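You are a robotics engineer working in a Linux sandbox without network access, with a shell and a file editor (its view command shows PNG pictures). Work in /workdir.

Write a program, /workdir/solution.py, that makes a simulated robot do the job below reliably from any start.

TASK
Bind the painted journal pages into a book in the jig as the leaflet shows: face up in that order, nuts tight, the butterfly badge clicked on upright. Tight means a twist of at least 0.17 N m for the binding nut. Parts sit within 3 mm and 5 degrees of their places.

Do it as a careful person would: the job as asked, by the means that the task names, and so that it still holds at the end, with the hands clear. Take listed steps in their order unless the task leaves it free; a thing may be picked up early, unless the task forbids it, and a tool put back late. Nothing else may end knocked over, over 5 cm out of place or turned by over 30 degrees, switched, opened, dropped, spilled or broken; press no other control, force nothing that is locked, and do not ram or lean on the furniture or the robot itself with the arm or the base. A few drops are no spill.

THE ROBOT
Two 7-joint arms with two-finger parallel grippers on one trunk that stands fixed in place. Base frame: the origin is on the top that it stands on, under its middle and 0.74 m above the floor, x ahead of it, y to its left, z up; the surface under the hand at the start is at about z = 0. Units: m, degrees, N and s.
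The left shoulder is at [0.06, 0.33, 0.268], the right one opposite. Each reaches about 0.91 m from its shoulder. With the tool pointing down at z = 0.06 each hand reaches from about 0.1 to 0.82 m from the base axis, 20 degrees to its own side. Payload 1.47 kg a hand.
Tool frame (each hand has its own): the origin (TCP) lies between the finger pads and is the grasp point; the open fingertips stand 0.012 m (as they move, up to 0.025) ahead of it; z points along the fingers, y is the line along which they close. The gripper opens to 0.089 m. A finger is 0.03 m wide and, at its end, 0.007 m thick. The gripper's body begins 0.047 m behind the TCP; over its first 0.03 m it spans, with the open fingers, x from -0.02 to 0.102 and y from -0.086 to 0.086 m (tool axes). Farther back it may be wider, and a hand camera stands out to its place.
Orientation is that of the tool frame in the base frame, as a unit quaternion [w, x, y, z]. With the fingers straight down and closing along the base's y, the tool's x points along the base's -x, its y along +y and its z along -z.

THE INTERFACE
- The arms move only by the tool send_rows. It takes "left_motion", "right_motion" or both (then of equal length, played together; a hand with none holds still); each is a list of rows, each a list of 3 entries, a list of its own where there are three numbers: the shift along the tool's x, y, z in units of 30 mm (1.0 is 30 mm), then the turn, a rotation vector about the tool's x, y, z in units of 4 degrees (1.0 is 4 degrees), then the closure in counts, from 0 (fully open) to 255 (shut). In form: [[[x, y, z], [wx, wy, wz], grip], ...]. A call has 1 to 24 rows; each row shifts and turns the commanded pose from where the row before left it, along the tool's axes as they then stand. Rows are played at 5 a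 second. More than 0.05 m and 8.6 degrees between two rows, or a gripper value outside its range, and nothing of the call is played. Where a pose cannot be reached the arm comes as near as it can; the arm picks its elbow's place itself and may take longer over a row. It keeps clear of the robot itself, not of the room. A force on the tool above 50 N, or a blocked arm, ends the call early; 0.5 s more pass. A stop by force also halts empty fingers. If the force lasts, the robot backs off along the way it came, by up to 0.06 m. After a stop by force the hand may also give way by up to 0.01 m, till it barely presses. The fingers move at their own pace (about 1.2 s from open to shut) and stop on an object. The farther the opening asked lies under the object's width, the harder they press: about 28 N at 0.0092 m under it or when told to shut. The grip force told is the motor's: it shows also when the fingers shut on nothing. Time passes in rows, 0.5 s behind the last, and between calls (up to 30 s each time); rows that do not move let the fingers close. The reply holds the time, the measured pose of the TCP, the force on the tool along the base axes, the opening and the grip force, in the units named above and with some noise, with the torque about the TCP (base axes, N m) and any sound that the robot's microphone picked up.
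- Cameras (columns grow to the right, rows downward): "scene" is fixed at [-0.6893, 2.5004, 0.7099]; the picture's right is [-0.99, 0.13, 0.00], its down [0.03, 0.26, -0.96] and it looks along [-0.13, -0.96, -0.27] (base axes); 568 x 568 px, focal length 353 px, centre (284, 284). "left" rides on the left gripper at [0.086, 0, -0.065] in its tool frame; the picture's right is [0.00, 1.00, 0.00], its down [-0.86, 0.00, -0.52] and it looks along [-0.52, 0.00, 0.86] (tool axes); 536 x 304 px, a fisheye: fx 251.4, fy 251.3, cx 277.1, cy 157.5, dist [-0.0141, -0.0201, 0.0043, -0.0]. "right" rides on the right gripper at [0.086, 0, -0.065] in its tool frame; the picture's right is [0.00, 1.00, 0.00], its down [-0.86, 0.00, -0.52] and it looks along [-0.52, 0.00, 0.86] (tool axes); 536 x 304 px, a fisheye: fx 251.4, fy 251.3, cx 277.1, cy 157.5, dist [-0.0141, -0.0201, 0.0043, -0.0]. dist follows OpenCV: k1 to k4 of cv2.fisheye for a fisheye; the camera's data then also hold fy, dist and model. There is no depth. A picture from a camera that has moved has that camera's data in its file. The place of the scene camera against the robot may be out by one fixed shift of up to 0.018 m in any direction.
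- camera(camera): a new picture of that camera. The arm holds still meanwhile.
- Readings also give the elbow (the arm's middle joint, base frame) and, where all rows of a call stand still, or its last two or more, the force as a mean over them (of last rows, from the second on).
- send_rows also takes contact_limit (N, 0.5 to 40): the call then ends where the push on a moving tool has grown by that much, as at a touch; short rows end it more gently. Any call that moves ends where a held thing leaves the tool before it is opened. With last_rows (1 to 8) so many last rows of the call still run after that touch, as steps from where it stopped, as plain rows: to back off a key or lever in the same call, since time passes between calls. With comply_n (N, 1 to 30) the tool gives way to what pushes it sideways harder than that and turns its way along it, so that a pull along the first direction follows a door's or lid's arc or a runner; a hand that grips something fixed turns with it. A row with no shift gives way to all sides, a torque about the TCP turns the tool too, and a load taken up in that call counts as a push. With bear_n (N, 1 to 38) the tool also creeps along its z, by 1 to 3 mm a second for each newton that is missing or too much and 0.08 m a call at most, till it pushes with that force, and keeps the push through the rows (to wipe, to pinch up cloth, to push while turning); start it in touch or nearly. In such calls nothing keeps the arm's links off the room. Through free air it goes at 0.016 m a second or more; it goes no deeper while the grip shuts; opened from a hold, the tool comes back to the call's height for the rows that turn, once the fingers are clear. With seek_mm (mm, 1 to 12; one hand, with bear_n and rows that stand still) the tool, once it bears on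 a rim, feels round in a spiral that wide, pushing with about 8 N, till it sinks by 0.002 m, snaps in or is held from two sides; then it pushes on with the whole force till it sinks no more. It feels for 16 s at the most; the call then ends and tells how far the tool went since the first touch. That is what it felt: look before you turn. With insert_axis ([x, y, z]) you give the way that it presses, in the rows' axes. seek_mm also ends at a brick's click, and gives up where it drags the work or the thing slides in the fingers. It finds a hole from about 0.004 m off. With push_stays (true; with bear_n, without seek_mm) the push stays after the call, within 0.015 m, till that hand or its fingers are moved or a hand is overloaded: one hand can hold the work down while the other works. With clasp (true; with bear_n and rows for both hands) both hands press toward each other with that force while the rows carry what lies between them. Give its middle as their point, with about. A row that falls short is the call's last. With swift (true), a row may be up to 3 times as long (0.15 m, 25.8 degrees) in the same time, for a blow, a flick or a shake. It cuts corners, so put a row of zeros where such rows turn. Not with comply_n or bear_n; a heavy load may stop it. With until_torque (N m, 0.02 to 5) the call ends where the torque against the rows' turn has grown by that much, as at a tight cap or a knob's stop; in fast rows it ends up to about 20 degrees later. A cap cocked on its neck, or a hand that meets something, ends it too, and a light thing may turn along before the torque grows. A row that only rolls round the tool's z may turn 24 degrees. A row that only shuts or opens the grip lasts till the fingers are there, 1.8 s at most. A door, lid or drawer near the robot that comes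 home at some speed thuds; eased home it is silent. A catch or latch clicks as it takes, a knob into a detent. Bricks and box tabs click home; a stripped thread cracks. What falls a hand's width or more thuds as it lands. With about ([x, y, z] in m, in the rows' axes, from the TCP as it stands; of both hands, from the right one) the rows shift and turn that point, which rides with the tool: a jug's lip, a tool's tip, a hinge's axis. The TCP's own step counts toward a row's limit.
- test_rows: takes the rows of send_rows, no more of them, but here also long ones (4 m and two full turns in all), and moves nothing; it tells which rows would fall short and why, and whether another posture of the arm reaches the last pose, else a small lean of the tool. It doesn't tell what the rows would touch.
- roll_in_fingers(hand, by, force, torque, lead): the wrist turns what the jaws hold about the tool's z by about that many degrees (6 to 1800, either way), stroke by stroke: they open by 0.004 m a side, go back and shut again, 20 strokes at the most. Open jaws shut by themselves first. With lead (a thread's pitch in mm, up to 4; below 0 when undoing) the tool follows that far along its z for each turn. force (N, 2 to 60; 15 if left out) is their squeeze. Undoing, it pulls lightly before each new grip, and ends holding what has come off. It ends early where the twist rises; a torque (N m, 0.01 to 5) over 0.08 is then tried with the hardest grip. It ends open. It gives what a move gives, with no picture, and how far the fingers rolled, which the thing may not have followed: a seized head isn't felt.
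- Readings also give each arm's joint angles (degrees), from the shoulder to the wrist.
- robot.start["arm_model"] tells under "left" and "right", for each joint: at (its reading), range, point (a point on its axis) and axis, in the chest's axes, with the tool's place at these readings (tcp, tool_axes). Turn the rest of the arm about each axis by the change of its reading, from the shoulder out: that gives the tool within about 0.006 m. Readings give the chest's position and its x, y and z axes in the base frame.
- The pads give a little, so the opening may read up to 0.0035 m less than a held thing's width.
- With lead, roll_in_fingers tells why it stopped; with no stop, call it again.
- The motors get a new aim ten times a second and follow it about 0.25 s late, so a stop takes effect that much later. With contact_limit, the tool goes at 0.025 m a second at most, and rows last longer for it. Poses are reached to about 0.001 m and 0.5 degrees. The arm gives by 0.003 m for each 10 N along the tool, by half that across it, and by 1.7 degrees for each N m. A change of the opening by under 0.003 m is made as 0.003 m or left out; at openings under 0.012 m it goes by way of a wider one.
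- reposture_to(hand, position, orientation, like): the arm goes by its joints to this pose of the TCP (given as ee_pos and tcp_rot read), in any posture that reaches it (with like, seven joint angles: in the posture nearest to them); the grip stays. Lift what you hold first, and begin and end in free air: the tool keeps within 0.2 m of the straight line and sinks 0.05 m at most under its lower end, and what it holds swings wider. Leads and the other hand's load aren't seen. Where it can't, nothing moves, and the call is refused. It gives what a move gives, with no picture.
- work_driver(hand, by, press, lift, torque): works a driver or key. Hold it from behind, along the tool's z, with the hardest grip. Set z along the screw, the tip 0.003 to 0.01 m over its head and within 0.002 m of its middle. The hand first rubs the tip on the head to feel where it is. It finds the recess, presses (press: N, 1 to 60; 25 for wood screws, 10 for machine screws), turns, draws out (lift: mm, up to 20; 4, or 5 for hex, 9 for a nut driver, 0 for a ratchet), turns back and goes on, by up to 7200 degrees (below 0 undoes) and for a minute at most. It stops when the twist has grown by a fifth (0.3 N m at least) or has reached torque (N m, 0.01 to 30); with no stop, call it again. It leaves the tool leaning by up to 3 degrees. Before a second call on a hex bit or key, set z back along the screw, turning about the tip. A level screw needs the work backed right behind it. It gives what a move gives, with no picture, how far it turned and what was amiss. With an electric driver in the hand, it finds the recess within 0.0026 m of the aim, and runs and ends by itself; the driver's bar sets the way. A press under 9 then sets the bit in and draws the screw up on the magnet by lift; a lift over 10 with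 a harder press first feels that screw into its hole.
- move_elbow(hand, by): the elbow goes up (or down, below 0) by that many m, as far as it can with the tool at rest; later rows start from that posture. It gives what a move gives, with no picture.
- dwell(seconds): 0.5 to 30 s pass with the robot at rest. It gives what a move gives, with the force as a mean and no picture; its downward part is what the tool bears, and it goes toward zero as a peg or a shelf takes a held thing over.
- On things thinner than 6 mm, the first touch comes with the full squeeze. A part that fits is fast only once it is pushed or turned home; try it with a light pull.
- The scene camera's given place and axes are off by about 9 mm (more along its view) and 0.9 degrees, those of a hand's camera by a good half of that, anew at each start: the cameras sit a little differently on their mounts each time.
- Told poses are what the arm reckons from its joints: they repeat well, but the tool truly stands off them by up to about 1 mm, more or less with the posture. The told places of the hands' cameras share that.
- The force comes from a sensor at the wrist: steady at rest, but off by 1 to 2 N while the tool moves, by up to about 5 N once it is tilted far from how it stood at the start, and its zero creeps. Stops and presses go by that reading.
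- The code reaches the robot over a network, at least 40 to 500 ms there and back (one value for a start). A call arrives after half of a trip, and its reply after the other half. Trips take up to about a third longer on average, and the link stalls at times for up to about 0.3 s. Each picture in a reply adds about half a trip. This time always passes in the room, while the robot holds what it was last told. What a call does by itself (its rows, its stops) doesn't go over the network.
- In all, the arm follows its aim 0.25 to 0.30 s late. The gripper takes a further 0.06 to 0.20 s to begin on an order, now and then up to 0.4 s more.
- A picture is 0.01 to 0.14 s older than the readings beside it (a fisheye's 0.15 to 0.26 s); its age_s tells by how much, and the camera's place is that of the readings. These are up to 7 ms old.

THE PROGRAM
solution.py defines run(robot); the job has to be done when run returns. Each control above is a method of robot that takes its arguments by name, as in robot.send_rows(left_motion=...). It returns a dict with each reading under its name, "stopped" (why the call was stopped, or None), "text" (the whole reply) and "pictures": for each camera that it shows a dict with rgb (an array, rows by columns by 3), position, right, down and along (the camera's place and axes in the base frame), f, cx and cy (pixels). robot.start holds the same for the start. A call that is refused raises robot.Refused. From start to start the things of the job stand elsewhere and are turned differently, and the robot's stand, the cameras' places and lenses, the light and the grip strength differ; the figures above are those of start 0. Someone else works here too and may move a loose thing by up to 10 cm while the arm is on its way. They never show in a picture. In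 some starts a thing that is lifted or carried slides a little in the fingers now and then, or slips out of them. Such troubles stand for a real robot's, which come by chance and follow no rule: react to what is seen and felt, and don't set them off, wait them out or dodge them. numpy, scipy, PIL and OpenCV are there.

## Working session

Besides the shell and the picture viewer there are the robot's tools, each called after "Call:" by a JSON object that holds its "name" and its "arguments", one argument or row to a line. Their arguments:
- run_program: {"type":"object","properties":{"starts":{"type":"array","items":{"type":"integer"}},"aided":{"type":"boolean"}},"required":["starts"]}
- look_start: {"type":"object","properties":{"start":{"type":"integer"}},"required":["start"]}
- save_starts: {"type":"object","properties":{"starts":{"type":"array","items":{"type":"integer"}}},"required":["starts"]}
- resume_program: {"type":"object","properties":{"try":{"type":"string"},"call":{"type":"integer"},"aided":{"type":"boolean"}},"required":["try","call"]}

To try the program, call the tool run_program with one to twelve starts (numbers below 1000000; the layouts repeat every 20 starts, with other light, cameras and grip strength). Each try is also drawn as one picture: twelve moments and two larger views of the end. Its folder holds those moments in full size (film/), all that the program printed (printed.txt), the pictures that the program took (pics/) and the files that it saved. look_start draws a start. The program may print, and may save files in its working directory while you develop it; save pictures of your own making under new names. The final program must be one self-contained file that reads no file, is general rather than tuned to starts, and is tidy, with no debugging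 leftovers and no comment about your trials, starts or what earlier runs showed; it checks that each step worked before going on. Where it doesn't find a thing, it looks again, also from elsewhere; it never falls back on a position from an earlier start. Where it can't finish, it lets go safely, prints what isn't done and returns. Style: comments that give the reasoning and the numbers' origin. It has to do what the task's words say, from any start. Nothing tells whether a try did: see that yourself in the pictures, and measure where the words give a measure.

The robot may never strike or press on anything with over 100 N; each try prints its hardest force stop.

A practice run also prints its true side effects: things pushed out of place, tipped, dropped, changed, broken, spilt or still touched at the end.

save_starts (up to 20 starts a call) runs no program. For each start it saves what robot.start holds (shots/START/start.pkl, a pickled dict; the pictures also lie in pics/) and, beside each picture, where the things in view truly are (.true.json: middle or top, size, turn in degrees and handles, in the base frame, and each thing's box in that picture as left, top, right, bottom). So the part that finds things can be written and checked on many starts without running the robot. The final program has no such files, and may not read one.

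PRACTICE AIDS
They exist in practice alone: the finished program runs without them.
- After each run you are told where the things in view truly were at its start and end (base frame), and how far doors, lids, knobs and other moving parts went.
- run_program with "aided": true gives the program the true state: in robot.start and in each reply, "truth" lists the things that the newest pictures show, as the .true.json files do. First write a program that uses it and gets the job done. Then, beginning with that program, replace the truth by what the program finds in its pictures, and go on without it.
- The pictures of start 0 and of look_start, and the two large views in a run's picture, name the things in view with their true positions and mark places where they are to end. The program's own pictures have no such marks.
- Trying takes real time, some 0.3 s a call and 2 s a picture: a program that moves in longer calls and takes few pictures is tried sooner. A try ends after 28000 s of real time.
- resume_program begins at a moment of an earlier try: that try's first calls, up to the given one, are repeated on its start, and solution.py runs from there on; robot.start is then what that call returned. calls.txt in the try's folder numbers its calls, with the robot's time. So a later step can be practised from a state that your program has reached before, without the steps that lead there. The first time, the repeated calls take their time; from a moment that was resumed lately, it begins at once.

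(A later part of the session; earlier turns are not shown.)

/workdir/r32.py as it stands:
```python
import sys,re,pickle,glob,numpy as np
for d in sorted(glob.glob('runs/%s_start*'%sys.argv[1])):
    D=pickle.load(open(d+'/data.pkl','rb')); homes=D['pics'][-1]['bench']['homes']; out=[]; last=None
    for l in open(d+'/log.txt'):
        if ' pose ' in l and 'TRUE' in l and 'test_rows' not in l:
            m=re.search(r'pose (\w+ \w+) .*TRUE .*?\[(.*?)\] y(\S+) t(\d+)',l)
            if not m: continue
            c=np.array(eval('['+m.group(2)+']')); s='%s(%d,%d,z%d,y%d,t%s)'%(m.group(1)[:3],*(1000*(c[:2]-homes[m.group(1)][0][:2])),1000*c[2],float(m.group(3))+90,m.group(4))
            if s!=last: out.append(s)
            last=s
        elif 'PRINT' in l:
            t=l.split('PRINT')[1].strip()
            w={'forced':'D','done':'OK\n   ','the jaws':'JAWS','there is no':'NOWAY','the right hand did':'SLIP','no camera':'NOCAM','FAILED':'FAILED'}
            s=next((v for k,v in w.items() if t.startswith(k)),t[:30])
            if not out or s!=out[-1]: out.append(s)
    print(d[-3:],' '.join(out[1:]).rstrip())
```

Call:
{"name": "run_program", "arguments": {
  "starts": [222,245,229,226,231,238,240,233],
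  "aided": true
}}

```text
start 222: the program ran to its end; ended at 1108 s after 643 calls; force stops 0; side effects: none; picture: runs/040_start222/film.png
truly, at the start (base frame, m): red painted page middle [0.253, -0.355, 0.03], turned -86.0 degrees; yellow butterfly page middle [0.409, 0.315, 0.03], turned -93.0 degrees; teal painted page middle [0.253, 0.315, 0.03], turned -88.0 degrees; white intention page middle [0.409, 0.16, 0.03], turned -95.0 degrees; front cover middle [0.409, -0.355, 0.033], turned -87.0 degrees; spine strip middle [0.266, -0.19, 0.022], turned -90.0 degrees; binding nut middle [0.161, 0.112, 0.006], turned 108.0 degrees; binding nut middle [0.277, -0.138, 0.015], turned 68.0 degrees; butterfly badge middle [0.412, -0.127, 0.015], turned 84.0 degrees; back cover middle [0.286, -0.02, 0.044], turned -90.0 degrees; binding leaflet middle [0.598, -0.02, 0.133], turned -90.0 degrees; binding board middle [0.331, -0.02, 0.018], turned -90.0 degrees; small blue canvas middle [0.591, -0.53, 0.009], turned -86.0 degrees
truly, at the end (base frame, m): red painted page middle [0.286, -0.02, 0.033], turned -90.0 degrees; yellow butterfly page middle [0.287, -0.02, 0.036], turned -90.0 degrees; teal painted page middle [0.287, -0.02, 0.038], turned -90.0 degrees; front cover middle [0.287, -0.019, 0.045], turned -90.0 degrees; spine strip middle [0.266, -0.19, 0.022], turned -90.0 degrees; binding nut middle [0.161, 0.112, 0.006], turned 108.0 degrees; binding nut middle [0.397, -0.22, 0.015], turned 68.0 degrees; butterfly badge middle [0.412, -0.127, 0.015], turned 84.0 degrees; back cover middle [0.286, -0.02, 0.044], turned -90.0 degrees; binding board middle [0.331, -0.02, 0.018], turned -90.0 degrees; binding leaflet middle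 [0.598, -0.02, 0.133], turned -90.0 degrees; yellow brush cloth middle [0.311, 0.527, 0.021], its own corners [[0.232, 0.443, 0.004], [0.316, 0.508, 0.001], [0.359, 0.613, 0.001], [0.201, 0.515, 0.001]], 23% lying open

start 245: the program ran to its end; ended at 988 s after 608 calls; force stops 0; side effects: none; picture: runs/040_start245/film.png
truly, at the start (base frame, m): red painted page middle [0.203, -0.355, 0.03], turned -86.0 degrees; yellow butterfly page middle [0.359, 0.315, 0.03], turned -93.0 degrees; teal painted page middle [0.203, 0.315, 0.03], turned -88.0 degrees; white intention page middle [0.359, 0.16, 0.03], turned -95.0 degrees; front cover middle [0.359, -0.355, 0.033], turned -87.0 degrees; spine strip middle [0.216, -0.19, 0.022], turned -90.0 degrees; binding nut middle [0.14, 0.131, 0.015], turned 73.0 degrees; binding nut middle [0.235, 0.074, 0.015], turned 38.0 degrees; butterfly badge middle [0.384, -0.07, 0.015], turned -57.0 degrees; back cover middle [0.236, -0.02, 0.044], turned -90.0 degrees; binding leaflet middle [0.548, -0.02, 0.133], turned -90.0 degrees; binding board middle [0.281, -0.02, 0.018], turned -90.0 degrees; small blue canvas middle [0.541, -0.53, 0.009], turned -86.0 degrees
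truly, at the end (base frame, m): red painted page middle [0.236, -0.02, 0.033], turned -90.0 degrees; yellow butterfly page middle [0.236, -0.02, 0.036], turned -90.0 degrees; teal painted page middle [0.236, -0.021, 0.038], turned -90.0 degrees; front cover middle [0.236, -0.02, 0.045], turned -90.0 degrees; spine strip middle [0.216, -0.19, 0.022], turned -90.0 degrees; binding nut middle [0.14, 0.131, 0.015], turned 73.0 degrees; binding nut middle [0.22, 0.153, 0.015], turned 38.0 degrees; butterfly badge middle [0.384, -0.07, 0.015], turned -57.0 degrees; back cover middle [0.236, -0.02, 0.044], turned -90.0 degrees; binding board middle [0.281, -0.02, 0.018], turned -90.0 degrees; binding leaflet middle [0.548, -0.02, 0.133], turned -90.0 degrees; yellow brush cloth middle [0.261, 0.527, 0.021], its own corners [[0.182, 0.443, 0.004], [0.266, 0.508, 0.001], [0.309, 0.613, 0.001], [0.151, 0.515, 0.001]], 23% lying open

start 229: the program ran to its end; ended at 1242 s after 679 calls; force stops 0; side effects: none; picture: runs/040_start229/film.png
truly, at the start (base frame, m): red painted page middle [0.203, -0.405, 0.03], turned -86.0 degrees; yellow butterfly page middle [0.359, 0.265, 0.03], turned -93.0 degrees; teal painted page middle [0.203, 0.265, 0.03], turned -88.0 degrees; white intention page middle [0.359, 0.11, 0.03], turned -95.0 degrees; front cover middle [0.359, -0.405, 0.033], turned -87.0 degrees; spine strip middle [0.216, -0.24, 0.022], turned -90.0 degrees; binding nut middle [0.234, 0.078, 0.015], turned 41.0 degrees; butterfly badge middle [0.336, -0.197, 0.015], turned -119.0 degrees; binding leaflet middle [0.548, -0.07, 0.133], turned -90.0 degrees; binding board middle [0.281, -0.07, 0.018], turned -90.0 degrees; back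 cover middle [0.236, -0.07, 0.044], turned -90.0 degrees; small blue canvas middle [0.541, -0.58, 0.009], turned -86.0 degrees
truly, at the end (base frame, m): red painted page middle [0.237, -0.07, 0.033], turned -90.0 degrees; yellow butterfly page middle [0.236, -0.07, 0.036], turned -90.0 degrees; teal painted page middle [0.236, -0.07, 0.038], turned -90.0 degrees; front cover middle [0.236, -0.07, 0.045], turned -90.0 degrees; spine strip middle [0.216, -0.24, 0.022], turned -90.0 degrees; binding nut middle [0.036, 0.146, 0.006], turned 134.0 degrees; binding nut middle [0.234, 0.078, 0.015], turned 41.0 degrees; butterfly badge middle [0.336, -0.197, 0.015], turned -119.0 degrees; back cover middle [0.236, -0.07, 0.044], turned -90.0 degrees; binding board middle [0.281, -0.07, 0.018], turned -90.0 degrees; binding leaflet middle [0.548, -0.07, 0.133], turned -90.0 degrees; yellow brush cloth middle [0.261, 0.477, 0.021], its own corners [[0.182, 0.393, 0.004], [0.266, 0.458, 0.001], [0.309, 0.563, 0.001], [0.151, 0.465, 0.001]], 23% lying open

start 226: the program ran to its end; ended at 1133 s after 630 calls; force stops 0; side effects: none; picture: runs/040_start226/film.png
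truly, at the start (base frame, m): red painted page middle [0.253, -0.455, 0.03], turned -86.0 degrees; yellow butterfly page middle [0.409, 0.215, 0.03], turned -93.0 degrees; teal painted page middle [0.253, 0.215, 0.03], turned -88.0 degrees; white intention page middle [0.409, 0.06, 0.03], turned -95.0 degrees; front cover middle [0.409, -0.455, 0.033], turned -87.0 degrees; spine strip middle [0.266, -0.29, 0.022], turned -90.0 degrees; binding nut middle [0.134, -0.08, 0.006], turned -128.0 degrees; binding nut middle [0.166, 0.216, 0.01], turned 20.0 degrees; butterfly badge middle [0.409, -0.218, 0.015], turned -51.0 degrees; back cover middle [0.286, -0.12, 0.044], turned -90.0 degrees; binding board middle [0.331, -0.12, 0.018], turned -90.0 degrees; small blue canvas middle [0.591, -0.63, 0.009], turned -86.0 degrees; binding leaflet middle [0.602, -0.104, 0.133], turned -90.0 degrees
truly, at the end (base frame, m): red painted page middle [0.287, -0.12, 0.033], turned -90.0 degrees; yellow butterfly page middle [0.286, -0.12, 0.036], turned -90.0 degrees; teal painted page middle [0.287, -0.119, 0.038], turned -90.0 degrees; front cover middle [0.287, -0.119, 0.045], turned -90.0 degrees; spine strip middle [0.266, -0.29, 0.022], turned -90.0 degrees; binding nut middle [0.134, -0.08, 0.006], turned -128.0 degrees; binding nut middle [0.165, 0.216, 0.01], turned 19.0 degrees; butterfly badge middle [0.409, -0.218, 0.015], turned -51.0 degrees; back cover middle [0.286, -0.12, 0.044], turned -90.0 degrees; binding board middle [0.331, -0.12, 0.018], turned -90.0 degrees; binding leaflet middle [0.602, -0.104, 0.133], turned -90.0 degrees; yellow brush cloth middle [0.311, 0.427, 0.021], its own corners [[0.232, 0.343, 0.004], [0.316, 0.408, 0.001], [0.359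, 0.513, 0.001], [0.201, 0.415, 0.001]], 23% lying open

start 231: the program ran to its end; ended at 962 s after 618 calls; force stops 0; side effects: none; picture: runs/040_start231/film.png
truly, at the start (base frame, m): red painted page middle [0.253, -0.405, 0.03], turned -86.0 degrees; yellow butterfly page middle [0.409, 0.265, 0.03], turned -93.0 degrees; teal painted page middle [0.253, 0.265, 0.03], turned -88.0 degrees; white intention page middle [0.409, 0.11, 0.03], turned -95.0 degrees; front cover middle [0.409, -0.405, 0.033], turned -87.0 degrees; spine strip middle [0.266, -0.24, 0.022], turned -90.0 degrees; binding nut middle [0.193, -0.038, 0.015], turned 95.0 degrees; binding nut middle [0.192, -0.127, 0.015], turned 96.0 degrees; butterfly badge middle [0.421, -0.054, 0.015], turned -57.0 degrees; back cover middle [0.286, -0.07, 0.044], turned -90.0 degrees; binding board middle [0.331, -0.07, 0.018], turned -90.0 degrees; small blue canvas middle [0.591, -0.58, 0.009], turned -86.0 degrees; binding leaflet middle [0.6, -0.078, 0.133], turned -89.0 degrees
truly, at the end (base frame, m): red painted page middle [0.286, -0.07, 0.033], turned -90.0 degrees; yellow butterfly page middle [0.287, -0.07, 0.036], turned -90.0 degrees; teal painted page middle [0.287, -0.07, 0.038], turned -90.0 degrees; front cover middle [0.287, -0.07, 0.045], turned -90.0 degrees; spine strip middle [0.266, -0.24, 0.022], turned -90.0 degrees; binding nut middle [0.193, -0.038, 0.015], turned 95.0 degrees; binding nut middle [0.192, -0.127, 0.015], turned 96.0 degrees; butterfly badge middle [0.421, -0.054, 0.015], turned -57.0 degrees; back cover middle [0.286, -0.07, 0.044], turned -90.0 degrees; binding board middle [0.331, -0.07, 0.018], turned -90.0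 degrees; binding leaflet middle [0.6, -0.078, 0.133], turned -89.0 degrees; pan holder middle [0.396, -0.07, -0.235], turned -90.0 degrees; watercolour board middle [0.431, -0.07, -0.244], turned -90.0 degrees; yellow brush cloth middle [0.311, 0.477, 0.021], its own corners [[0.232, 0.393, 0.004], [0.316, 0.458, 0.001], [0.359, 0.563, 0.001], [0.201, 0.465, 0.001]], 23% lying open

start 238: the program ran to its end; ended at 840 s after 390 calls; force stops 0; side effects: none; picture: runs/040_start238/film.png
truly, at the start (base frame, m): red painted page middle [0.203, -0.405, 0.03], turned -86.0 degrees; yellow butterfly page middle [0.359, 0.265, 0.03], turned -93.0 degrees; teal painted page middle [0.203, 0.265, 0.03], turned -88.0 degrees; white intention page middle [0.359, 0.11, 0.03], turned -95.0 degrees; front cover middle [0.359, -0.405, 0.033], turned -87.0 degrees; spine strip middle [0.216, -0.24, 0.022], turned -90.0 degrees; binding nut middle [0.118, -0.01, 0.011], turned -101.0 degrees; binding nut middle [0.176, -0.167, 0.015], turned 167.0 degrees; butterfly badge middle [0.407, -0.212, 0.015], turned -9.0 degrees; back cover middle [0.236, -0.07, 0.044], turned -90.0 degrees; binding leaflet middle [0.548, -0.07, 0.133], turned -90.0 degrees; binding board middle [0.281, -0.07, 0.018], turned -90.0 degrees; small blue canvas middle [0.541, -0.58, 0.009], turned -86.0 degrees
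truly, at the end (base frame, m): red painted page middle [0.237, -0.07, 0.033], turned -90.0 degrees; yellow butterfly page middle [0.236, -0.07, 0.036], turned -90.0 degrees; teal painted page middle [0.226, 0.148, 0.01], turned -95.0 degrees; white intention page middle [0.36, 0.111, 0.03], turned -93.0 degrees; front cover middle [0.36, -0.404, 0.033], turned -85.0 degrees; binding nut middle [0.118, -0.01, 0.011], turned -101.0 degrees; yellow brush cloth middle [0.261, 0.477, 0.021], its own corners [[0.182, 0.393, 0.004], [0.266, 0.458, 0.001], [0.309, 0.563, 0.001], [0.151, 0.465, 0.001]], 23% lying open; small blue canvas middle [0.541, -0.58, 0.009], turned -86.0 degrees; small green canvas middle [0.541, 0.42, 0.009], turned -176.0 degrees
failed lay the teal page on the posts

start 240: the program ran to its end; ended at 861 s after 580 calls; force stops 0; side effects: none; picture: runs/040_start240/film.png
truly, at the start (base frame, m): red painted page middle [0.253, -0.405, 0.03], turned -86.0 degrees; yellow butterfly page middle [0.409, 0.265, 0.03], turned -93.0 degrees; teal painted page middle [0.253, 0.265, 0.03], turned -88.0 degrees; white intention page middle [0.409, 0.11, 0.03], turned -95.0 degrees; front cover middle [0.409, -0.405, 0.033], turned -87.0 degrees; spine strip middle [0.266, -0.24, 0.022], turned -90.0 degrees; binding nut middle [0.219, 0.174, 0.015], turned -76.0 degrees; binding nut middle [0.273, 0.188, 0.015], turned -111.0 degrees; butterfly badge middle [0.395, 0.022, 0.015], turned -145.0 degrees; back cover middle [0.286, -0.07, 0.044], turned -90.0 degrees; binding leaflet middle [0.598, -0.07, 0.133], turned -90.0 degrees; binding board middle [0.331, -0.07, 0.018], turned -90.0 degrees
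truly, at the end (base frame, m): red painted page middle [0.287, -0.07, 0.033], turned -90.0 degrees; yellow butterfly page middle [0.287, -0.07, 0.036], turned -90.0 degrees; teal painted page middle [0.285, -0.07, 0.038], turned -90.0 degrees; front cover middle [0.286, -0.07, 0.045], turned -90.0 degrees; spine strip middle [0.266, -0.24, 0.022], turned -90.0 degrees; binding nut middle [0.219, 0.174, 0.015], turned -76.0 degrees; binding nut middle [0.276, 0.203, 0.015], turned -112.0 degrees; butterfly badge middle [0.395, 0.022, 0.015], turned -145.0 degrees; back cover middle [0.286, -0.07, 0.044], turned -90.0 degrees; binding board middle [0.331, -0.07, 0.018], turned -90.0 degrees; binding leaflet middle [0.598, -0.07, 0.133], turned -90.0 degrees; yellow brush cloth middle [0.311, 0.477, 0.021], its own corners [[0.232, 0.393, 0.004], [0.315, 0.458, 0.001], [0.359, 0.563, 0.001], [0.201, 0.465, 0.001]], 23% lying open

start 233: the program ran to its end; ended at 924 s after 570 calls; force stops 0; side effects: none; picture: runs/040_start233/film.png
truly, at the start (base frame, m): red painted page middle [0.253, -0.405, 0.03], turned -86.0 degrees; yellow butterfly page middle [0.409, 0.265, 0.03], turned -93.0 degrees; teal painted page middle [0.253, 0.265, 0.03], turned -88.0 degrees; white intention page middle [0.409, 0.11, 0.03], turned -95.0 degrees; front cover middle [0.409, -0.405, 0.033], turned -87.0 degrees; spine strip middle [0.266, -0.24, 0.022], turned -90.0 degrees; binding nut middle [0.212, 0.149, 0.015], turned -73.0 degrees; binding nut middle [0.282, 0.156, 0.015], turned -111.0 degrees; butterfly badge middle [0.44, -0.017, 0.015], turned 101.0 degrees; binding leaflet middle [0.598, -0.07, 0.133], turned -90.0 degrees;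 binding board middle [0.331, -0.07, 0.018], turned -90.0 degrees; back cover middle [0.286, -0.07, 0.044], turned -90.0 degrees
truly, at the end (base frame, m): red painted page middle [0.287, -0.07, 0.033], turned -90.0 degrees; yellow butterfly page middle [0.286, -0.07, 0.036], turned -90.0 degrees; teal painted page middle [0.287, -0.07, 0.038], turned -90.0 degrees; front cover middle [0.287, -0.07, 0.045], turned -90.0 degrees; spine strip middle [0.266, -0.24, 0.022], turned -90.0 degrees; binding nut middle [0.212, 0.149, 0.015], turned -73.0 degrees; binding nut middle [0.282, 0.156, 0.015], turned -111.0 degrees; butterfly badge middle [0.44, -0.017, 0.015], turned 101.0 degrees; back cover middle [0.287, -0.07, 0.044], turned -90.0 degrees; binding board middle [0.331, -0.07, 0.018], turned -90.0 degrees; binding leaflet middle [0.598, -0.07, 0.133], turned -90.0 degrees; yellow brush cloth middle [0.311, 0.477, 0.021], its own corners [[0.232, 0.393, 0.004], [0.315, 0.458, 0.001], [0.359, 0.563, 0.001], [0.201, 0.465, 0.001]], 23% lying open
```

```bash
cd /workdir; cat src/c_view.py src/d_parts.py
```

```text
# ---------------------------------------------------------------------------------------------
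# Pictures
# ---------------------------------------------------------------------------------------------
class Lens:
    """What a hand's camera gets wrong."""

    def __init__(self):
        self.reset()

    def reset(self):
        self.offset = np.zeros(6)             # from its told place: shift (m) and turn (rad), in its own axes
        self.gain = np.ones(3, np.float32)    # takes out its colour cast and that of the light


class View:
    """A hand camera's picture, with the means to go between it and the base frame."""

    def __init__(self, picture, arm):
        self.lens = arm.lens
        self.told_position = np.array(picture["position"], float)
        self.told_axes = np.array([picture["right"], picture["down"], picture["along"]], float).T
        self.focal = np.array([picture["f"], picture["fy"]])
        self.middle = np.array([picture["cx"], picture["cy"]])
        self.distortion = np.array(picture["dist"], float)
        self.rgb = cv2.GaussianBlur(np.asarray(picture["rgb"], np.float32), (0, 0), 0.6)
        self.free = self.unblocked(arm)

    def camera(self, offset=None):
        offset = self.lens.offset if offset is None else offset
        return Frame(self.told_position, self.told_axes).moved(offset)

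    def project(self, points, offset=None):
        q = self.camera(offset).local(points)
        radius = np.hypot(q[..., 0], q[..., 1]) + 1e-12
        angle = np.arctan2(radius, q[..., 2])
        bent = angle * np.polyval([*self.distortion[::-1], 1], angle ** 2)
        return self.middle + self.focal * q[..., :2] * (bent / radius)[..., None]

    def unblocked(self, arm):
        """1 where the picture shows the scene, 0 on the robot and outside the lens's circle."""
        free = np.zeros(self.rgb.shape[:2], np.uint8)
        cv2.circle(free, tuple(int(v) for v in self.middle), int(self.focal[0]), 1, -1)
        hand = arm.measured()
        for finger in finger_points(hand.opening):
            for part in (finger[:40], finger[32:]):
                hull = cv2.convexHull(np.int32(self.project(hand.p + part @ hand.R.T)))
                cv2.fillPoly(free, [hull], 0)
                cv2.polylines(free, [hull], True, 0, 9)
        for some_arm, count in ((arm, FROM_WRIST.start), (arm.other, None)):
            points, radii = some_arm.chain.balls(some_arm.joints()[None])
            for point, radius in zip(points[0, :count], radii):
                q = self.camera().local(point)
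                if q[2] > radius:
                    size = self.focal[0] * np.arcsin(radius / np.linalg.norm(q))
                    cv2.circle(free, tuple(int(v) for v in self.project(point)), int(size), 0, -1)
        return free.astype(np.float32)

    def sample(self, pixels):
        """Colours at an array (rows, columns, 2) of pixels, and whether each shows the scene."""
        u, v = np.float32(np.moveaxis(pixels, -1, 0))
        return (cv2.remap(self.rgb, u, v, cv2.INTER_CUBIC, borderMode=cv2.BORDER_REPLICATE) * self.lens.gain,
                cv2.remap(self.free, u, v, cv2.INTER_LINEAR) > 0.99)

    def flat(self, plane, half, pitch):
        """The picture laid onto a plane: [i, j] shows plane.point((grid_x[i], grid_y[j]))."""
        grid = np.stack(np.meshgrid(*[np.arange(-round(h / pitch), round(h / pitch) + 1) * pitch for h in half],
                                    indexing="ij"), -1)
        return (*self.sample(self.project(plane.point(grid))), grid)


def tints(rgb):
    """Log brightness, redness and yellowness. A shadow changes only the first, so it weighs less."""
    r, g, b = np.moveaxis(np.log(np.maximum(rgb, 0) + 12), -1, 0)
    return np.stack([0.5 * (r + g + b) / 3, r - g, (r + g) / 2 - b], -1).astype(np.float32)


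def peaks(score, least, apart):
    """Indices of the local maxima above least, the highest first."""
    top = cv2.dilate(score, np.ones((apart, apart), np.uint8))
    return sorted(map(tuple, np.argwhere((score >= top) & (score > least))), key=lambda i: -score[i])


def find_rectangles(view, plane, half, reach, yaws, pitch, least=0.5):
    """Rectangles of a known size within reach of plane's origin: (score, frame), the best first.

    Each side counts in three pieces, and each piece up to 1 by the step in colour across it: that
    way one strong edge is not enough, and a piece that is hidden does little harm.
    """
    found = []
    size = np.round(np.array(half) / pitch).astype(int)
    for yaw in yaws:
        frame = Frame(plane.p, plane.R @ turn(Z, yaw))
        span = np.abs(turn(Z, yaw)[:2, :2]) @ reach + half + 3 * pitch
        rgb, free, grid = view.flat(frame, span, pitch)
        colour = tints(rgb)
        score, pieces = 0, 0
        for axis in (0, 1):
            step = np.roll(colour, 1, axis) - np.roll(colour, -1, axis)
            step *= (np.roll(free, 1, axis) & np.roll(free, -1, axis))[..., None]
            count = 3 if size[1 - axis] > size[axis] / 2 else 1
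            length = 2 * size[1 - axis] // count
            mean = cv2.blur(step, (length, 1) if axis == 0 else (1, length))
            strength = np.linalg.norm(mean, axis=-1)
            strength /= strength + 0.1
            for side, along in product((-1, 1), np.arange(count) - count // 2):
                score = score + np.roll(strength, (side * size[axis], along * length), (axis, 1 - axis))
                pieces += 1
        inner = (slice(size[0] + 2, -size[0] - 2), slice(size[1] + 2, -size[1] - 2))
        score, grid = score[inner] / pieces, grid[inner]
        found += [(score[i], Frame(frame.point(grid[i]), frame.R)) for i in peaks(score, least, 9)]
    return strongest(found, 0.012)


def find_discs(view, plane, radius, reach, least=0.3):
    """Discs of a known size within reach of plane's origin: (score, frame), the best first.

    An edge counts as far as it runs round the middle, so that mere pattern scores little.
    """
    pitch = 0.001
    rgb, free, grid = view.flat(plane, np.asarray(reach) + radius + 3 * pitch, pitch)
    colour = cv2.GaussianBlur(tints(rgb), (0, 0), 0.8)
    dx, dy = (np.roll(colour, 1, axis) - np.roll(colour, -1, axis) for axis in (0, 1))
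    xx, xy, yy = (np.sum(a * b, -1) * free for a, b in ((dx, dx), (dx, dy), (dy, dy)))
    score, normals = 0, circle(radius, count=24).normals
    for c, s in normals:
        radial = np.sqrt(np.abs(c * c * xx + 2 * c * s * xy + s * s * yy))
        strength = np.maximum(radial - np.sqrt(np.abs(xx + yy - radial ** 2)), 0)
        shift = (-round(radius * c / pitch), -round(radius * s / pitch))
        score = score + np.roll(strength / (strength + 0.04), shift, (0, 1))
    rim = round(radius / pitch) + 2
    inner = (slice(rim, -rim),) * 2
    score, grid = np.float32(score * free / len(normals))[inner], grid[inner]
    return [(score[i], Frame(plane.point(grid[i]), plane.R)) for i in peaks(score, least, 11)]


def strongest(found, apart):
    kept = []
    for item in sorted(found, key=lambda item: -item[0]):
        if all(np.linalg.norm(item[1].p - other[1].p) > apart for other in kept):
            kept.append(item)
    return kept


class Outline(NamedTuple):
    """Points on the edges of a part's top face, their outward normals, and the depth of the wall below."""
    points: np.ndarray
    normals: np.ndarray
    walls: np.ndarray

    def __add__(self, other):
        return Outline(*[np.concatenate(pair) for pair in zip(self, other)])

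    def seen_from(self, frame, camera):
        """The points in the base frame; where a wall faces the camera, its foot is the edge seen."""
        facing = np.sum((frame.local(camera)[:2] - self.points) * self.normals, 1) > 0
        return np.column_stack([self.points, -self.walls * facing])


def rectangle(half, wall, share=0.9):
    points, normals = [], []
    for axis, side in product((0, 1), (-1, 1)):
        for s in np.linspace(-share, share, max(4, int(half[1 - axis] / 0.0025))):
            points.append(np.roll([side * half[axis], s * half[1 - axis]], axis))
            normals.append(np.roll([side, 0], axis))
    return Outline(np.array(points), np.array(normals, float), np.full(len(points), wall))


def circle(radius, wall=0.0, centre=(0, 0), count=16):
    angles = np.arange(count) * 2 * np.pi / count
    normals = np.column_stack([np.cos(angles), np.sin(angles)])
    return Outline(centre + radius * normals, normals, np.full(count, wall))


def hole(radius, centre=(0, 0), count=16):
    """Seen from above, a hole's edge is its upper rim all round; the normals point into it."""
    rim = circle(radius, 0.0, centre, count)
    return rim._replace(normals=-rim.normals)


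def find_edges(view, outline, frame, offset, reach):
    """Look across the outline, up to reach pixels to each side, for the edge that it stands for.

    Coming from the part's own face, that is the first clear edge: stronger ones may lie behind it.
    """
    local = outline.seen_from(frame, view.camera(offset).p)
    pixels = view.project(frame.point(local), offset)
    tangents = np.column_stack([-outline.normals[:, 1], outline.normals[:, 0], 0 * outline.walls])
    along = view.project(frame.point(local + 0.001 * tangents), offset) - pixels
    across = along[:, ::-1] * [-1, 1] / np.linalg.norm(along, axis=1, keepdims=True)
    steps = np.arange(-reach - 1, reach + 1.1, 0.5)
    rgb, free = view.sample(pixels[:, None] + steps[:, None] * across[:, None])
    slope = np.linalg.norm(rgb[:, 2:] - rgb[:, :-2], axis=-1)
    before, peak, after = slope[:, :-2], slope[:, 1:-1], slope[:, 2:]
    faint = 0.04 * np.median(view.rgb)   # about twice the grain
    clear = (peak >= before) & (peak >= after) & (peak > np.maximum(faint, 0.3 * slope.max(1, keepdims=True)))
    first = np.argmax(clear, 1)
    before, peak, after = (a[np.arange(len(first)), first] for a in (before, peak, after))
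    found = free.all(1) & clear.any(1)
    shift = steps[first + 2] + 0.25 * found * (after - before) / (2 * peak - before - after + 1e-6)
    return local, pixels + shift[:, None] * across, across, found * peak ** 2 / (peak ** 2 + faint ** 2), free.all(1)


def fit(views, outline, frame, spread, lens_spread=None, reaches=(4, 2, 1.5)):
    """Lay an outline onto the edges in the views, starting from frame.

    spread holds how far the six numbers of the pose may be off (0: known). With lens_spread the
    camera's offset is found, too. Returns the frame, the share of the visible outline that lies
    on an edge, and the offset.
    """
    scale = np.concatenate([spread, np.zeros(6) if lens_spread is None else lens_spread])
    first_offset, x = views[0].lens.offset, np.zeros(12)

    def state(x):
        return frame.moved((x * scale)[:6]), first_offset + (x * scale)[6:]

    def misses(x, edges):
        pose, offset = state(x)
        return np.concatenate([np.sum((view.project(pose.point(local), offset) - target) * across, 1)
                               for view, (local, target, across, _, _) in zip(views, edges)])

    for reach in reaches:
        edges = [find_edges(view, outline, *state(x), reach) for view in views]
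        weight = np.concatenate([edge[3] for edge in edges])
        for _ in range(4):
            miss = misses(x, edges)
            J = np.column_stack([(misses(x + 1e-3 * e, edges) - miss) / 1e-3 if s else 0 * miss
                                 for e, s in zip(np.eye(12), scale)])
            # Half a pixel of scatter; points far off the rest lie on some other edge.
            w = weight / 0.5 ** 2 / (1 + (miss / (reach / 3)) ** 2) ** 2
            x = x - np.linalg.solve(J.T @ (w[:, None] * J) + np.eye(12), J.T @ (w * miss) + x)
    visible = sum(edge[4].sum() for edge in edges)
    share = np.sum(weight * (np.abs(misses(x, edges)) < 0.8)) / max(visible, len(weight) / 2)
    return state(x)[0], share, state(x)[1]


def best_fit(views, outline, starts, spread, reaches):
    return max((fit(views, outline, start, spread, reaches=reaches) for start in starts), key=lambda result: result[1])


def flat_spread(shift, degrees):
    return np.array([shift, shift, 0, 0, 0, np.radians(degrees)])


def patch(view, frame, points):
    """The colours at points of a frame's plane, as far as they are visible."""
    rgb, free = view.sample(view.project(frame.point(points)).reshape(1, -1, 2))
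    return rgb[free]


# ---------------------------------------------------------------------------------------------
# Finding the parts
# ---------------------------------------------------------------------------------------------
def calibrate(views, near, more_views):
    """Find the camera's true offset from pictures of the back cover with the wrist rolled between them.

    The cover's size and height are known, so each picture tells where the camera was against it;
    only one offset makes the cover come out at the same place in all. Returns that place, or None.
    The board around it shows the colour cast.
    """
    half, thick = SHEETS["back cover"]
    top = REST_TOP + thick
    outline = outline_of("back cover")
    seen = []
    for view in views:
        # A camera that sits higher than told makes the cover seem lower, so try several heights.
        found = [item for dz in np.arange(-0.027, 0.028, 0.003) for item in find_rectangles(
            view, level(near.p, top + dz, near.yaw), np.full(2, half), np.full(2, 0.035), (-1.5, 0, 1.5), 0.002)]
        if not found:
            return None
        best = max(found, key=lambda item: item[0])[1]
        seen.append(fit([view], outline, best, np.array([0.005, 0.005, 0.005, 0.01, 0.01, 0.02]))[0])
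    cover = level(np.mean([frame.p for frame in seen], 0), top, np.mean([frame.yaw for frame in seen]))
    lens = views[0].lens
    lens.offset[:3] += np.mean([(cover.p - frame.p) @ view.told_axes for view, frame in zip(views, seen)], 0)
    lens_spread = np.array([0.005] * 3 + [0.01] * 3)
    cover, share, lens.offset = fit(views, outline, cover, flat_spread(0.01, 3), lens_spread, (4, 3, 2, 1.5))
    if share < 0.6:
        return None
    # Rolling cannot tell a turned cover from a camera turned round the wrist; views from elsewhere can.
    cover, _, lens.offset = fit(views + more_views, outline, cover, flat_spread(0.002, 1), lens_spread, (3, 2, 2))
    wood = np.median(np.vstack([patch(view, level(cover.p, BOARD_TOP), disc_points(0.11, 0.125)) for view in views + more_views]), 0)
    lens.gain *= WOOD * wood[1] / wood
    return cover


def disc_points(inner, outer, centre=(0, 0)):
    return np.vstack([circle(radius, centre=centre).points for radius in np.linspace(inner, outer, 3)])


def hole_darkness(view, frame, centre, radius):
    """By what share the darkest spot near centre is darker than the face around it."""
    spot, face = (patch(view, frame, disc_points(*span, centre)) for span in ((0, radius), (radius + 0.003, radius + 0.005)))
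    if len(spot) < 48 or len(face) < 24:
        return 0.0
    return 1 - np.percentile(spot.mean(1), 15) / np.percentile(face.mean(1) + 1, 30)


def brown(colour):
    """Which tints are the strip's: it is redder than the covers, and less yellow for its red than any wood."""
    red, yellow = colour[..., 1], colour[..., 2]
    return (red > 0.11) & (red < 0.45) & (red - 0.6 * yellow > 0.025)


def is_brown(view, frame):
    face = patch(view, frame, np.array(list(product(np.linspace(-0.025, 0.025, 11), (-0.004, 0, 0.004)))))
    return len(face) > 10 and bool(brown(tints(np.median(face, 0))))


def sheet_name(view, frame, beyond=-1.0):
    """Tell the sheets apart by their colour against the light wood and table; only the face beyond that y counts."""
    grid = np.array(list(product(np.linspace(-0.1, 0.1, 41), repeat=2)))
    reach = np.abs(grid).max(1)
    inside = grid[(reach < 0.058) & (grid[:, 1] > beyond)]
    face, around = patch(view, frame, inside), patch(view, frame, grid[reach > 0.08])
    if len(face) < 0.45 * len(inside) or len(around) < 100:
        return None
    red, green, blue = np.median(face, 0)
    light = np.percentile(around.mean(1), 70)
    if red > 1.7 * green:
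        return "red page"
    if green > 1.3 * red:
        return "teal page"
    if blue < 0.5 * green:
        return "yellow page"
    if max(red, green, blue) < 0.6 * light:
        label = np.mean(face.mean(1) > (red + green + blue) / 3 + 0.3 * light)
        return "front cover" if label > 0.03 else "back cover"
    return "white page" if blue > 0.82 * red else None


def find_sheets(view, name, plane, reach):
    """Sheets that lie level: (score, frame). With a shadow for its fourth edge, an outline would take in some wood."""
    found, half = [], np.full(2, SHEETS[name][0])
    for score, frame in find_rectangles(view, plane, half, reach, np.arange(-20, 21, 2.5), 0.002):
        if sheet_name(view, frame) == name:
            face = tints(patch(view, frame, np.array(list(product(np.linspace(-0.058, 0.058, 21), repeat=2)))))
            found.append((score - np.mean(np.linalg.norm((face - tints(200 * WOOD))[:, 1:], axis=1) < 0.11), frame))
    return [item for item in found if item[0] > 0.5]


def spine_shows(view, frame, name):
    """Whether the strip along the spine has that sheet's colour. The sheet below has the same outline, but
    never the same colour. The front cover's label does not reach this far."""
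    return sheet_name(view, frame, beyond=0.038) in (name, name.replace("front", "back"))


def silhouettes(view, name, plane, reach, pitch=0.001):
    """Convex outlines, as points on the plane, of the patches with a nut's or the strip's colour and size."""
    shortest, longest = (0.018, 0.04) if name == NUT else (0.09, 0.17)   # with room for perspective
    rgb, free, grid = view.flat(plane, np.asarray(reach) + 0.6 * longest, pitch)
    if not free.any():
        return []
    if name == NUT:   # brass is far yellower than the wood
        yellow = tints(rgb)[..., 2]
        mask = np.uint8(free & (yellow > max(np.percentile(yellow[free], 75), 0.25) + 0.28))
    else:   # thin brown lines are the red page's edge, or grain
        mask = np.uint8(free & brown(cv2.GaussianBlur(tints(rgb), (0, 0), 0.0007 / pitch)))
        mask = cv2.morphologyEx(mask, cv2.MORPH_OPEN, np.ones((round(0.003 / pitch) | 1,) * 2, np.uint8))
    gap = round(0.006 / pitch) | 1   # a highlight may cut the patch in two
    mask = cv2.morphologyEx(mask, cv2.MORPH_CLOSE, np.ones((gap, gap), np.uint8))
    outlines = []
    for line in cv2.findContours(mask, cv2.RETR_EXTERNAL, cv2.CHAIN_APPROX_SIMPLE)[0]:
        hull = cv2.convexHull(line)[:, 0]
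        width, length = pitch * np.sort(cv2.minAreaRect(hull)[1])
        if shortest < length < longest and width < 0.033 and cv2.contourArea(hull) * pitch ** 2 > 0.0002:
            outlines.append(plane.point(grid[hull[:, 1], hull[:, 0]]))
    return outlines


def find_nuts(view, plane, reach):
    """Nuts: (score, frame). Where their top mirrors a lamp the hole shows; else they look brass."""
    found = []
    for score, frame in find_discs(view, plane, NUT_RADIUS, reach, 0.6):
        face, around = (patch(view, frame, disc_points(*span)) for span in ((0.005, 0.010), (0.018, 0.024)))
        if len(face) < 40 or len(around) < 24:
            continue
        (_, red, yellow), ground = tints(np.median(face, 0)), tints(np.median(around, 0))
        dark = hole_darkness(view, frame, (0, 0), 0.003)
        if (yellow > ground[2] + 0.3 or dark > 0.4) and -0.1 < red < 0.6:
            found.append((score + max(dark, 0.4), frame))
    return found


GUESS = 0.5   # a score below that of any part that shows with the outline it has when it lies flat


def guess_by_colour(view, name, plane, reach):
    """Nuts or strips that may lie aslant or stand on edge: (score, frame), with x along their length."""
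    found = []
    for line in silhouettes(view, name, plane, reach):
        corners = cv2.boxPoints(cv2.minAreaRect(np.float32(line[:, :2])))
        longer = max(np.diff(corners, axis=0), key=np.linalg.norm)
        found.append((GUESS, level(corners.mean(0), plane.p[2] + SMALL_PARTS[name][1] / 2, heading(longer))))
    return found


def extent(name, ways):
    """How far a small part reaches from its middle along unit vectors that are given in its own axes."""
    width, height = SMALL_PARTS[name]
    across = np.abs(ways[..., :2]) @ STRIP_HALF if name == STRIP else width / 2 * np.hypot(ways[..., 0], ways[..., 1])
    return across + height / 2 * np.abs(ways[..., 2])


def silhouette_pose(views, name, near):
    """The frame of a nut or strip that lies anyhow, by its silhouettes in two views; None if they do not fit.

    Each tangent of a silhouette gives a plane through the camera that touches the part. For given
    axes, that is linear in the part's middle; so all axes are tried. A nut's y comes out level.
    """
    normals, offsets = [], []
    for view in views:
        outlines = silhouettes(view, name, near, (0.015, 0.015), 0.0005)
        if not outlines:
            return None
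        outline, camera = min(outlines, key=lambda points: np.linalg.norm(points.mean(0) - near.p)), view.camera().p
        for way in circle(1, count=24).normals @ near.R[:, :2].T:
            normal = np.cross(np.cross(Z, way), camera - outline[np.argmax(outline @ way)])
            normals.append(normal / np.linalg.norm(normal))
            offsets.append(normals[-1] @ camera)
    angles = (range(0, 360, 5), range(0, 91, 5), [0]) if name == NUT else (range(-10, 11), range(-40, 41, 2), range(-80, 91, 10))
    turns = near.R @ Rotation.from_euler("ZYX", list(product(*angles)), degrees=True).as_matrix()
    wanted = np.array(offsets) - extent(name, np.array(normals) @ turns)
    # The fourth unknown is by how much the blur widens the silhouettes.
    system = np.column_stack([normals, np.ones(len(normals))])
    middles, misfits = np.linalg.lstsq(system, wanted.T, rcond=None)[:2]
    best = np.argmin(misfits)
    if np.sqrt(misfits[best] / len(normals)) > (0.0007 if name == NUT else 0.002):
        return None
    return Frame(middles[:3, best] + SMALL_PARTS[name][1] / 2 * turns[best][:, 2], turns[best])


def strip_pose(views, near, grounds):
    """The same for the strip. If it lies flat at one of those heights, its edges tell its place more exactly."""
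    frame = silhouette_pose(views, STRIP, near)
    if frame is None or abs(frame.R[2, 0]) > 0.06 or abs(frame.R[2, 1]) > 0.4:
        return frame
    starts = [level(frame.p, ground + STRIP_THICK, frame.yaw) for ground in grounds if abs(ground + STRIP_THICK - frame.p[2]) < 0.005]
    flat = [fit(views, outline_of(STRIP), start, flat_spread(0.003, 2)) for start in starts]
    return next((better for better, share, _ in flat if share > 0.55), frame)


def blueness(rgb):
    return np.clip(-tints(rgb)[..., 2], 0, 0.5) * 2


def find_badges(view, plane, reach):
    """Badges: (score, frame). A light disc with a blue butterfly that leaves its rim free."""
    found = []
    for score, frame in find_discs(view, plane, BADGE_FACE, reach, 0.45):
        middle, rim = (patch(view, frame, disc_points(*span)) for span in ((0.004, 0.010), (0.017, 0.0185)))
        if len(middle) > 40 and len(rim) > 24:
            blue = blueness(middle).mean() - blueness(np.median(rim, 0))
            if blue > 0.3:
                found.append((score + blue, frame))
    return found


def find_strips(view, plane, reach, yaws=range(-90, 90, 3), pitch=0.002):
    """Spine strips that lie flat: (score, frame). On its blocks, the holes of a strip show dark."""
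    return [(score + max(0, min(hole_darkness(view, frame, (x, 0), HOLE_RADIUS) for x in (-HOLE_ALONG, HOLE_ALONG))), frame)
            for score, frame in find_rectangles(view, plane, STRIP_HALF, reach, yaws, pitch, 0.55) if is_brown(view, frame)]


def outline_of(name):
    if name == "back cover":   # the jig's fences hide its corners, and the posts its holes
        return rectangle(np.full(2, SHEETS[name][0]), SHEETS[name][1], share=0.6)
    if name == NUT:
        return circle(NUT_RADIUS, NUT_HEIGHT, count=32)
    if name == BADGE:
        return circle(BADGE_FACE, count=48)
    if name == STRIP:
        half, thick, across = STRIP_HALF, STRIP_THICK, 0.0
    else:
        half, thick, across = np.full(2, SHEETS[name][0]), SHEETS[name][1], HOLE_ACROSS
    return rectangle(half, thick) + hole(HOLE_RADIUS, (-HOLE_ALONG, across)) + hole(HOLE_RADIUS, (HOLE_ALONG, across))


def find_sheets_anyhow(view, name, centre, reach):
    """Guesses at a fallen sheet, which may be turned and tilted; on a coarse grid it still passes for a square."""
    found = [item for z in (0.012, 0.024, 0.036, 0.048) for item in find_rectangles(
        view, level(centre, z), np.full(2, SHEETS[name][0]), reach, np.arange(-45, 45, 4), 0.004)]
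    return [(GUESS * score, frame) for score, frame in strongest(found, 0.012)[:40] if sheet_name(view, frame) == name]


def sheet_pose(views, name, guesses):
    """The frame of a sheet that lies anyhow, face up, by its edges in two views; None if they do not show."""
    half, thick = SHEETS[name]
    camera = views[0].camera().p
    tilts = [np.eye(3)] + [turn(turn(Z, way) @ X, tilt) for tilt in (7, 14, 21, 28) for way in range(0, 360, 30)]

    def squares(near, heights, tilts, reach, yaws, pitch):
        found = []
        for z, tilt in product(heights, tilts):
            plane = Frame(camera + (near.p - camera) * (camera[2] - z) / (camera[2] - near.p[2]), tilt @ turn(Z, near.yaw))
            found += find_rectangles(views[0], plane, np.full(2, half), np.full(2, reach), yaws, pitch, 0.4)[:1]
        return [frame for _, frame in sorted(found, key=lambda item: -item[0]) if sheet_name(views[0], frame) == name]

    starts = []
    for near in guesses:   # first roughly at any turn, then finely
        rough = squares(near, (0.02, 0.035, 0.05), tilts[:1] + tilts[13:25:2] + tilts[37:], 0.028, np.arange(-45, 45, 5), 0.004)
        starts += squares((*rough, near)[0], np.arange(0.012, 0.066, 0.006), tilts, 0.016, (-6, -3, 0, 3, 6), 0.002)[:12]
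    if not starts:
        return None
    spread = np.array([0.005, 0.005, 0.005, 0.1, 0.1, 0.05])
    square = best_fit(views, rectangle(np.full(2, half), thick), starts, spread, (5, 3, 2, 1.5))[0]
    # The holes tell which of the four edges is the spine.
    quarters = [Frame(square.p, square.R @ turn(Z, 90 * k)) for k in range(4)]
    frame, share, _ = best_fit(views, outline_of(name), quarters, spread, (2, 1.5))
    return frame if share > 0.5 else None


def fit_posts(views, book):
    """Where the book's middle lies by the posts, or None if they do not show.

    Only the far side of a post's top stands out against the cover; the near side runs into its shank.
    The brass glitters, so its edge is sought from outside, like that of a hole.
    """
    rims = hole(POST_RADIUS, (-HOLE_ALONG, HOLE_ACROSS), 32) + hole(POST_RADIUS, (HOLE_ALONG, HOLE_ACROSS), 32)
    start, frames = level(book.p, POST_TOP, book.yaw), []
    for view in views:
        to_camera = start.local(view.camera().p)[:2] - rims.points
        far = np.sum(to_camera * rims.normals, 1) > 0.2 * np.linalg.norm(to_camera, axis=1)
        frame, share, _ = fit([view], Outline(*[column[far] for column in rims]), start, flat_spread(0.002, 1), reaches=(4, 3, 2))
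        if share > 0.5:
            frames.append(frame)
    if not frames:
        return None
    return level(np.mean([frame.p for frame in frames], 0), POST_TOP, np.mean([frame.yaw for frame in frames]))


def butterfly_heading(view, frame):
    """The frame turned so that its x points where the butterfly's head does.

    The butterfly's mirror line gives the direction; its fore wings reach out farther than the hind
    ones, which tells head from tail.
    """
    count, radii = 720, np.arange(0.002, 0.0175, 0.0005)
    ways = circle(1, count=count).normals

    def mirror_line(middle):
        colour = tints(view.sample(view.project(Frame(middle, frame.R).point(radii[:, None, None] * ways)))[0])
        face = np.median(colour[colour[..., 0] >= np.percentile(colour[..., 0], 70)], 0)
        wings = np.minimum(np.linalg.norm(colour - face, axis=-1), 0.5) * np.sqrt(radii[:, None])
        # A ring folded onto itself about the angle a gives the ring's convolution with itself at 2a.
        folded = np.fft.irfft((np.fft.rfft(wings) ** 2).sum(0))
        line = np.argmax(folded) * 180 / count
        forward = wings[radii > 0.012].sum(0) @ ways @ turn(Z, line)[:2, 0] > 0
        return folded.max() / np.sum(wings ** 2), frame.R @ turn(Z, line if forward else line + 180)

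    # Half a millimetre beside the true line, the angle comes out 2 degrees off; so the line is sought sideways, too.
    across = mirror_line(frame.p)[1][:, 1]
    lines = [mirror_line(frame.p + aside * across) for aside in np.linspace(-0.001, 0.001, 11)]
    return Frame(frame.p, max(lines, key=lambda line: line[0])[1])


def find_back_cover(views):
    """Roughly where the back cover lies, by cameras that are not calibrated yet and may be 2 cm off."""
    half, thick = SHEETS["back cover"]
    seen = {"back cover": [], "front cover": []}
    for view in views:
        found = [item for dz in np.arange(-0.024, 0.025, 0.008) for item in find_rectangles(
            view, level(view.camera().p, REST_TOP + thick + dz), np.full(2, half), np.array([0.15, 0.2]), np.arange(-9, 10, 3), 0.002, 0.7)]
        for score, frame in strongest(found, 0.07):
            seen.get(sheet_name(view, frame), []).append((score, frame))
    # With its label hidden, the front cover looks the same.
    fronts = [frame.p for _, frame in seen["front cover"]]
    backs = [item for item in seen["back cover"] if all(np.linalg.norm((item[1].p - p)[:2]) > 0.06 for p in fronts)]
    return max(backs, key=lambda item: item[0])[1] if backs else None
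```

```bash
cd /workdir; python3 r32.py 040 2>&1 | cut -c1-220 | tail -70
```

```text
222 D red(36,26,z32,y6,t1) OK
    D yel(-49,-115,z31,y-4,t5) yel(-159,-681,z30,y1,t0) OK
    tea(-14,-3,z30,y-4,t0) D tea(56,-104,z24,y3,t13) tea(-17,0,z30,y5,t0) OK
    D whi(-56,-33,z30,y11,t0) whi(-6,0,z30,y11,t0) OK
    D fro(-15,33,z32,y1,t17) OK
226 D red(50,44,z32,y4,t2) red(7,1,z30,y3,t0) OK
    D yel(5,13,z30,y8,t0) SLIP yel(-2,8,z30,y2,t0) OK
    D tea(87,-112,z30,y11,t16) tea(-13,0,z30,y1,t0) OK
    D whi(-50,2,z26,y16,t12) whi(-6,1,z30,y16,t0) OK
    D fro(-32,48,z28,y1,t13) fro(-1,6,z33,y2,t0) OK
229 D red(44,35,z32,y4,t2) OK
    D yel(-17,-54,z32,y-3,t1) yel(-1,-12,z30,y-3,t0) JAWS yel(-1,-23,z30,y-3,t0) OK
    D tea(38,-60,z32,y1,t1) OK
    D whi(-49,-43,z26,y-8,t15) OK
    D fro(-28,55,z27,y-2,t12) fro(-2,10,z33,y-2,t0) OK
231 D red(33,27,z32,y5,t1) OK
    SLIP yel(3,5,z30,y2,t0) D yel(5,-3,z30,y2,t0) OK
    D tea(-3,16,z30,y-2,t0) OK
    D whi(-61,-45,z32,y2,t9) whi(-14,-6,z30,y2,t0) OK
    D fro(-7,20,z33,y3,t0) OK
233 D red(34,30,z32,y4,t1) OK
    D yel(-6,-33,z32,y-6,t1) OK
    D tea(0,15,z30,y-4,t0) OK
    D whi(-48,-12,z26,y15,t12) OK
    D fro(-24,55,z27,y1,t13) fro(0,10,z33,y2,t0) OK
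238 D red(88,75,z29,y-6,t15) OK
    D yel(-8,-33,z32,y-3,t1) OK
    D tea(93,-114,z32,y9,t17) JAWS tea(22,-115,z10,y-5,t0) NOWAY FAILED
240 D red(38,34,z32,y10,t2) OK
    D yel(-6,-21,z30,y1,t0) OK
    D tea(36,-46,z27,y-18,t11) OK
    SLIP whi(4,8,z30,y-3,t0) D OK
    D fro(-11,10,z33,y2,t0) OK
245 D red(100,91,z26,y4,t15) OK
    D yel(-26,-73,z32,y-1,t2) yel(-3,-35,z30,y-1,t0) OK
    D tea(62,-99,z24,y6,t9) OK
    whi(12,21,z30,y-6,t0) D whi(5,3,z30,y0,t0) OK
    D fro(-25,56,z27,y-2,t12) fro(-1,12,z33,y-2,t0) OK
```

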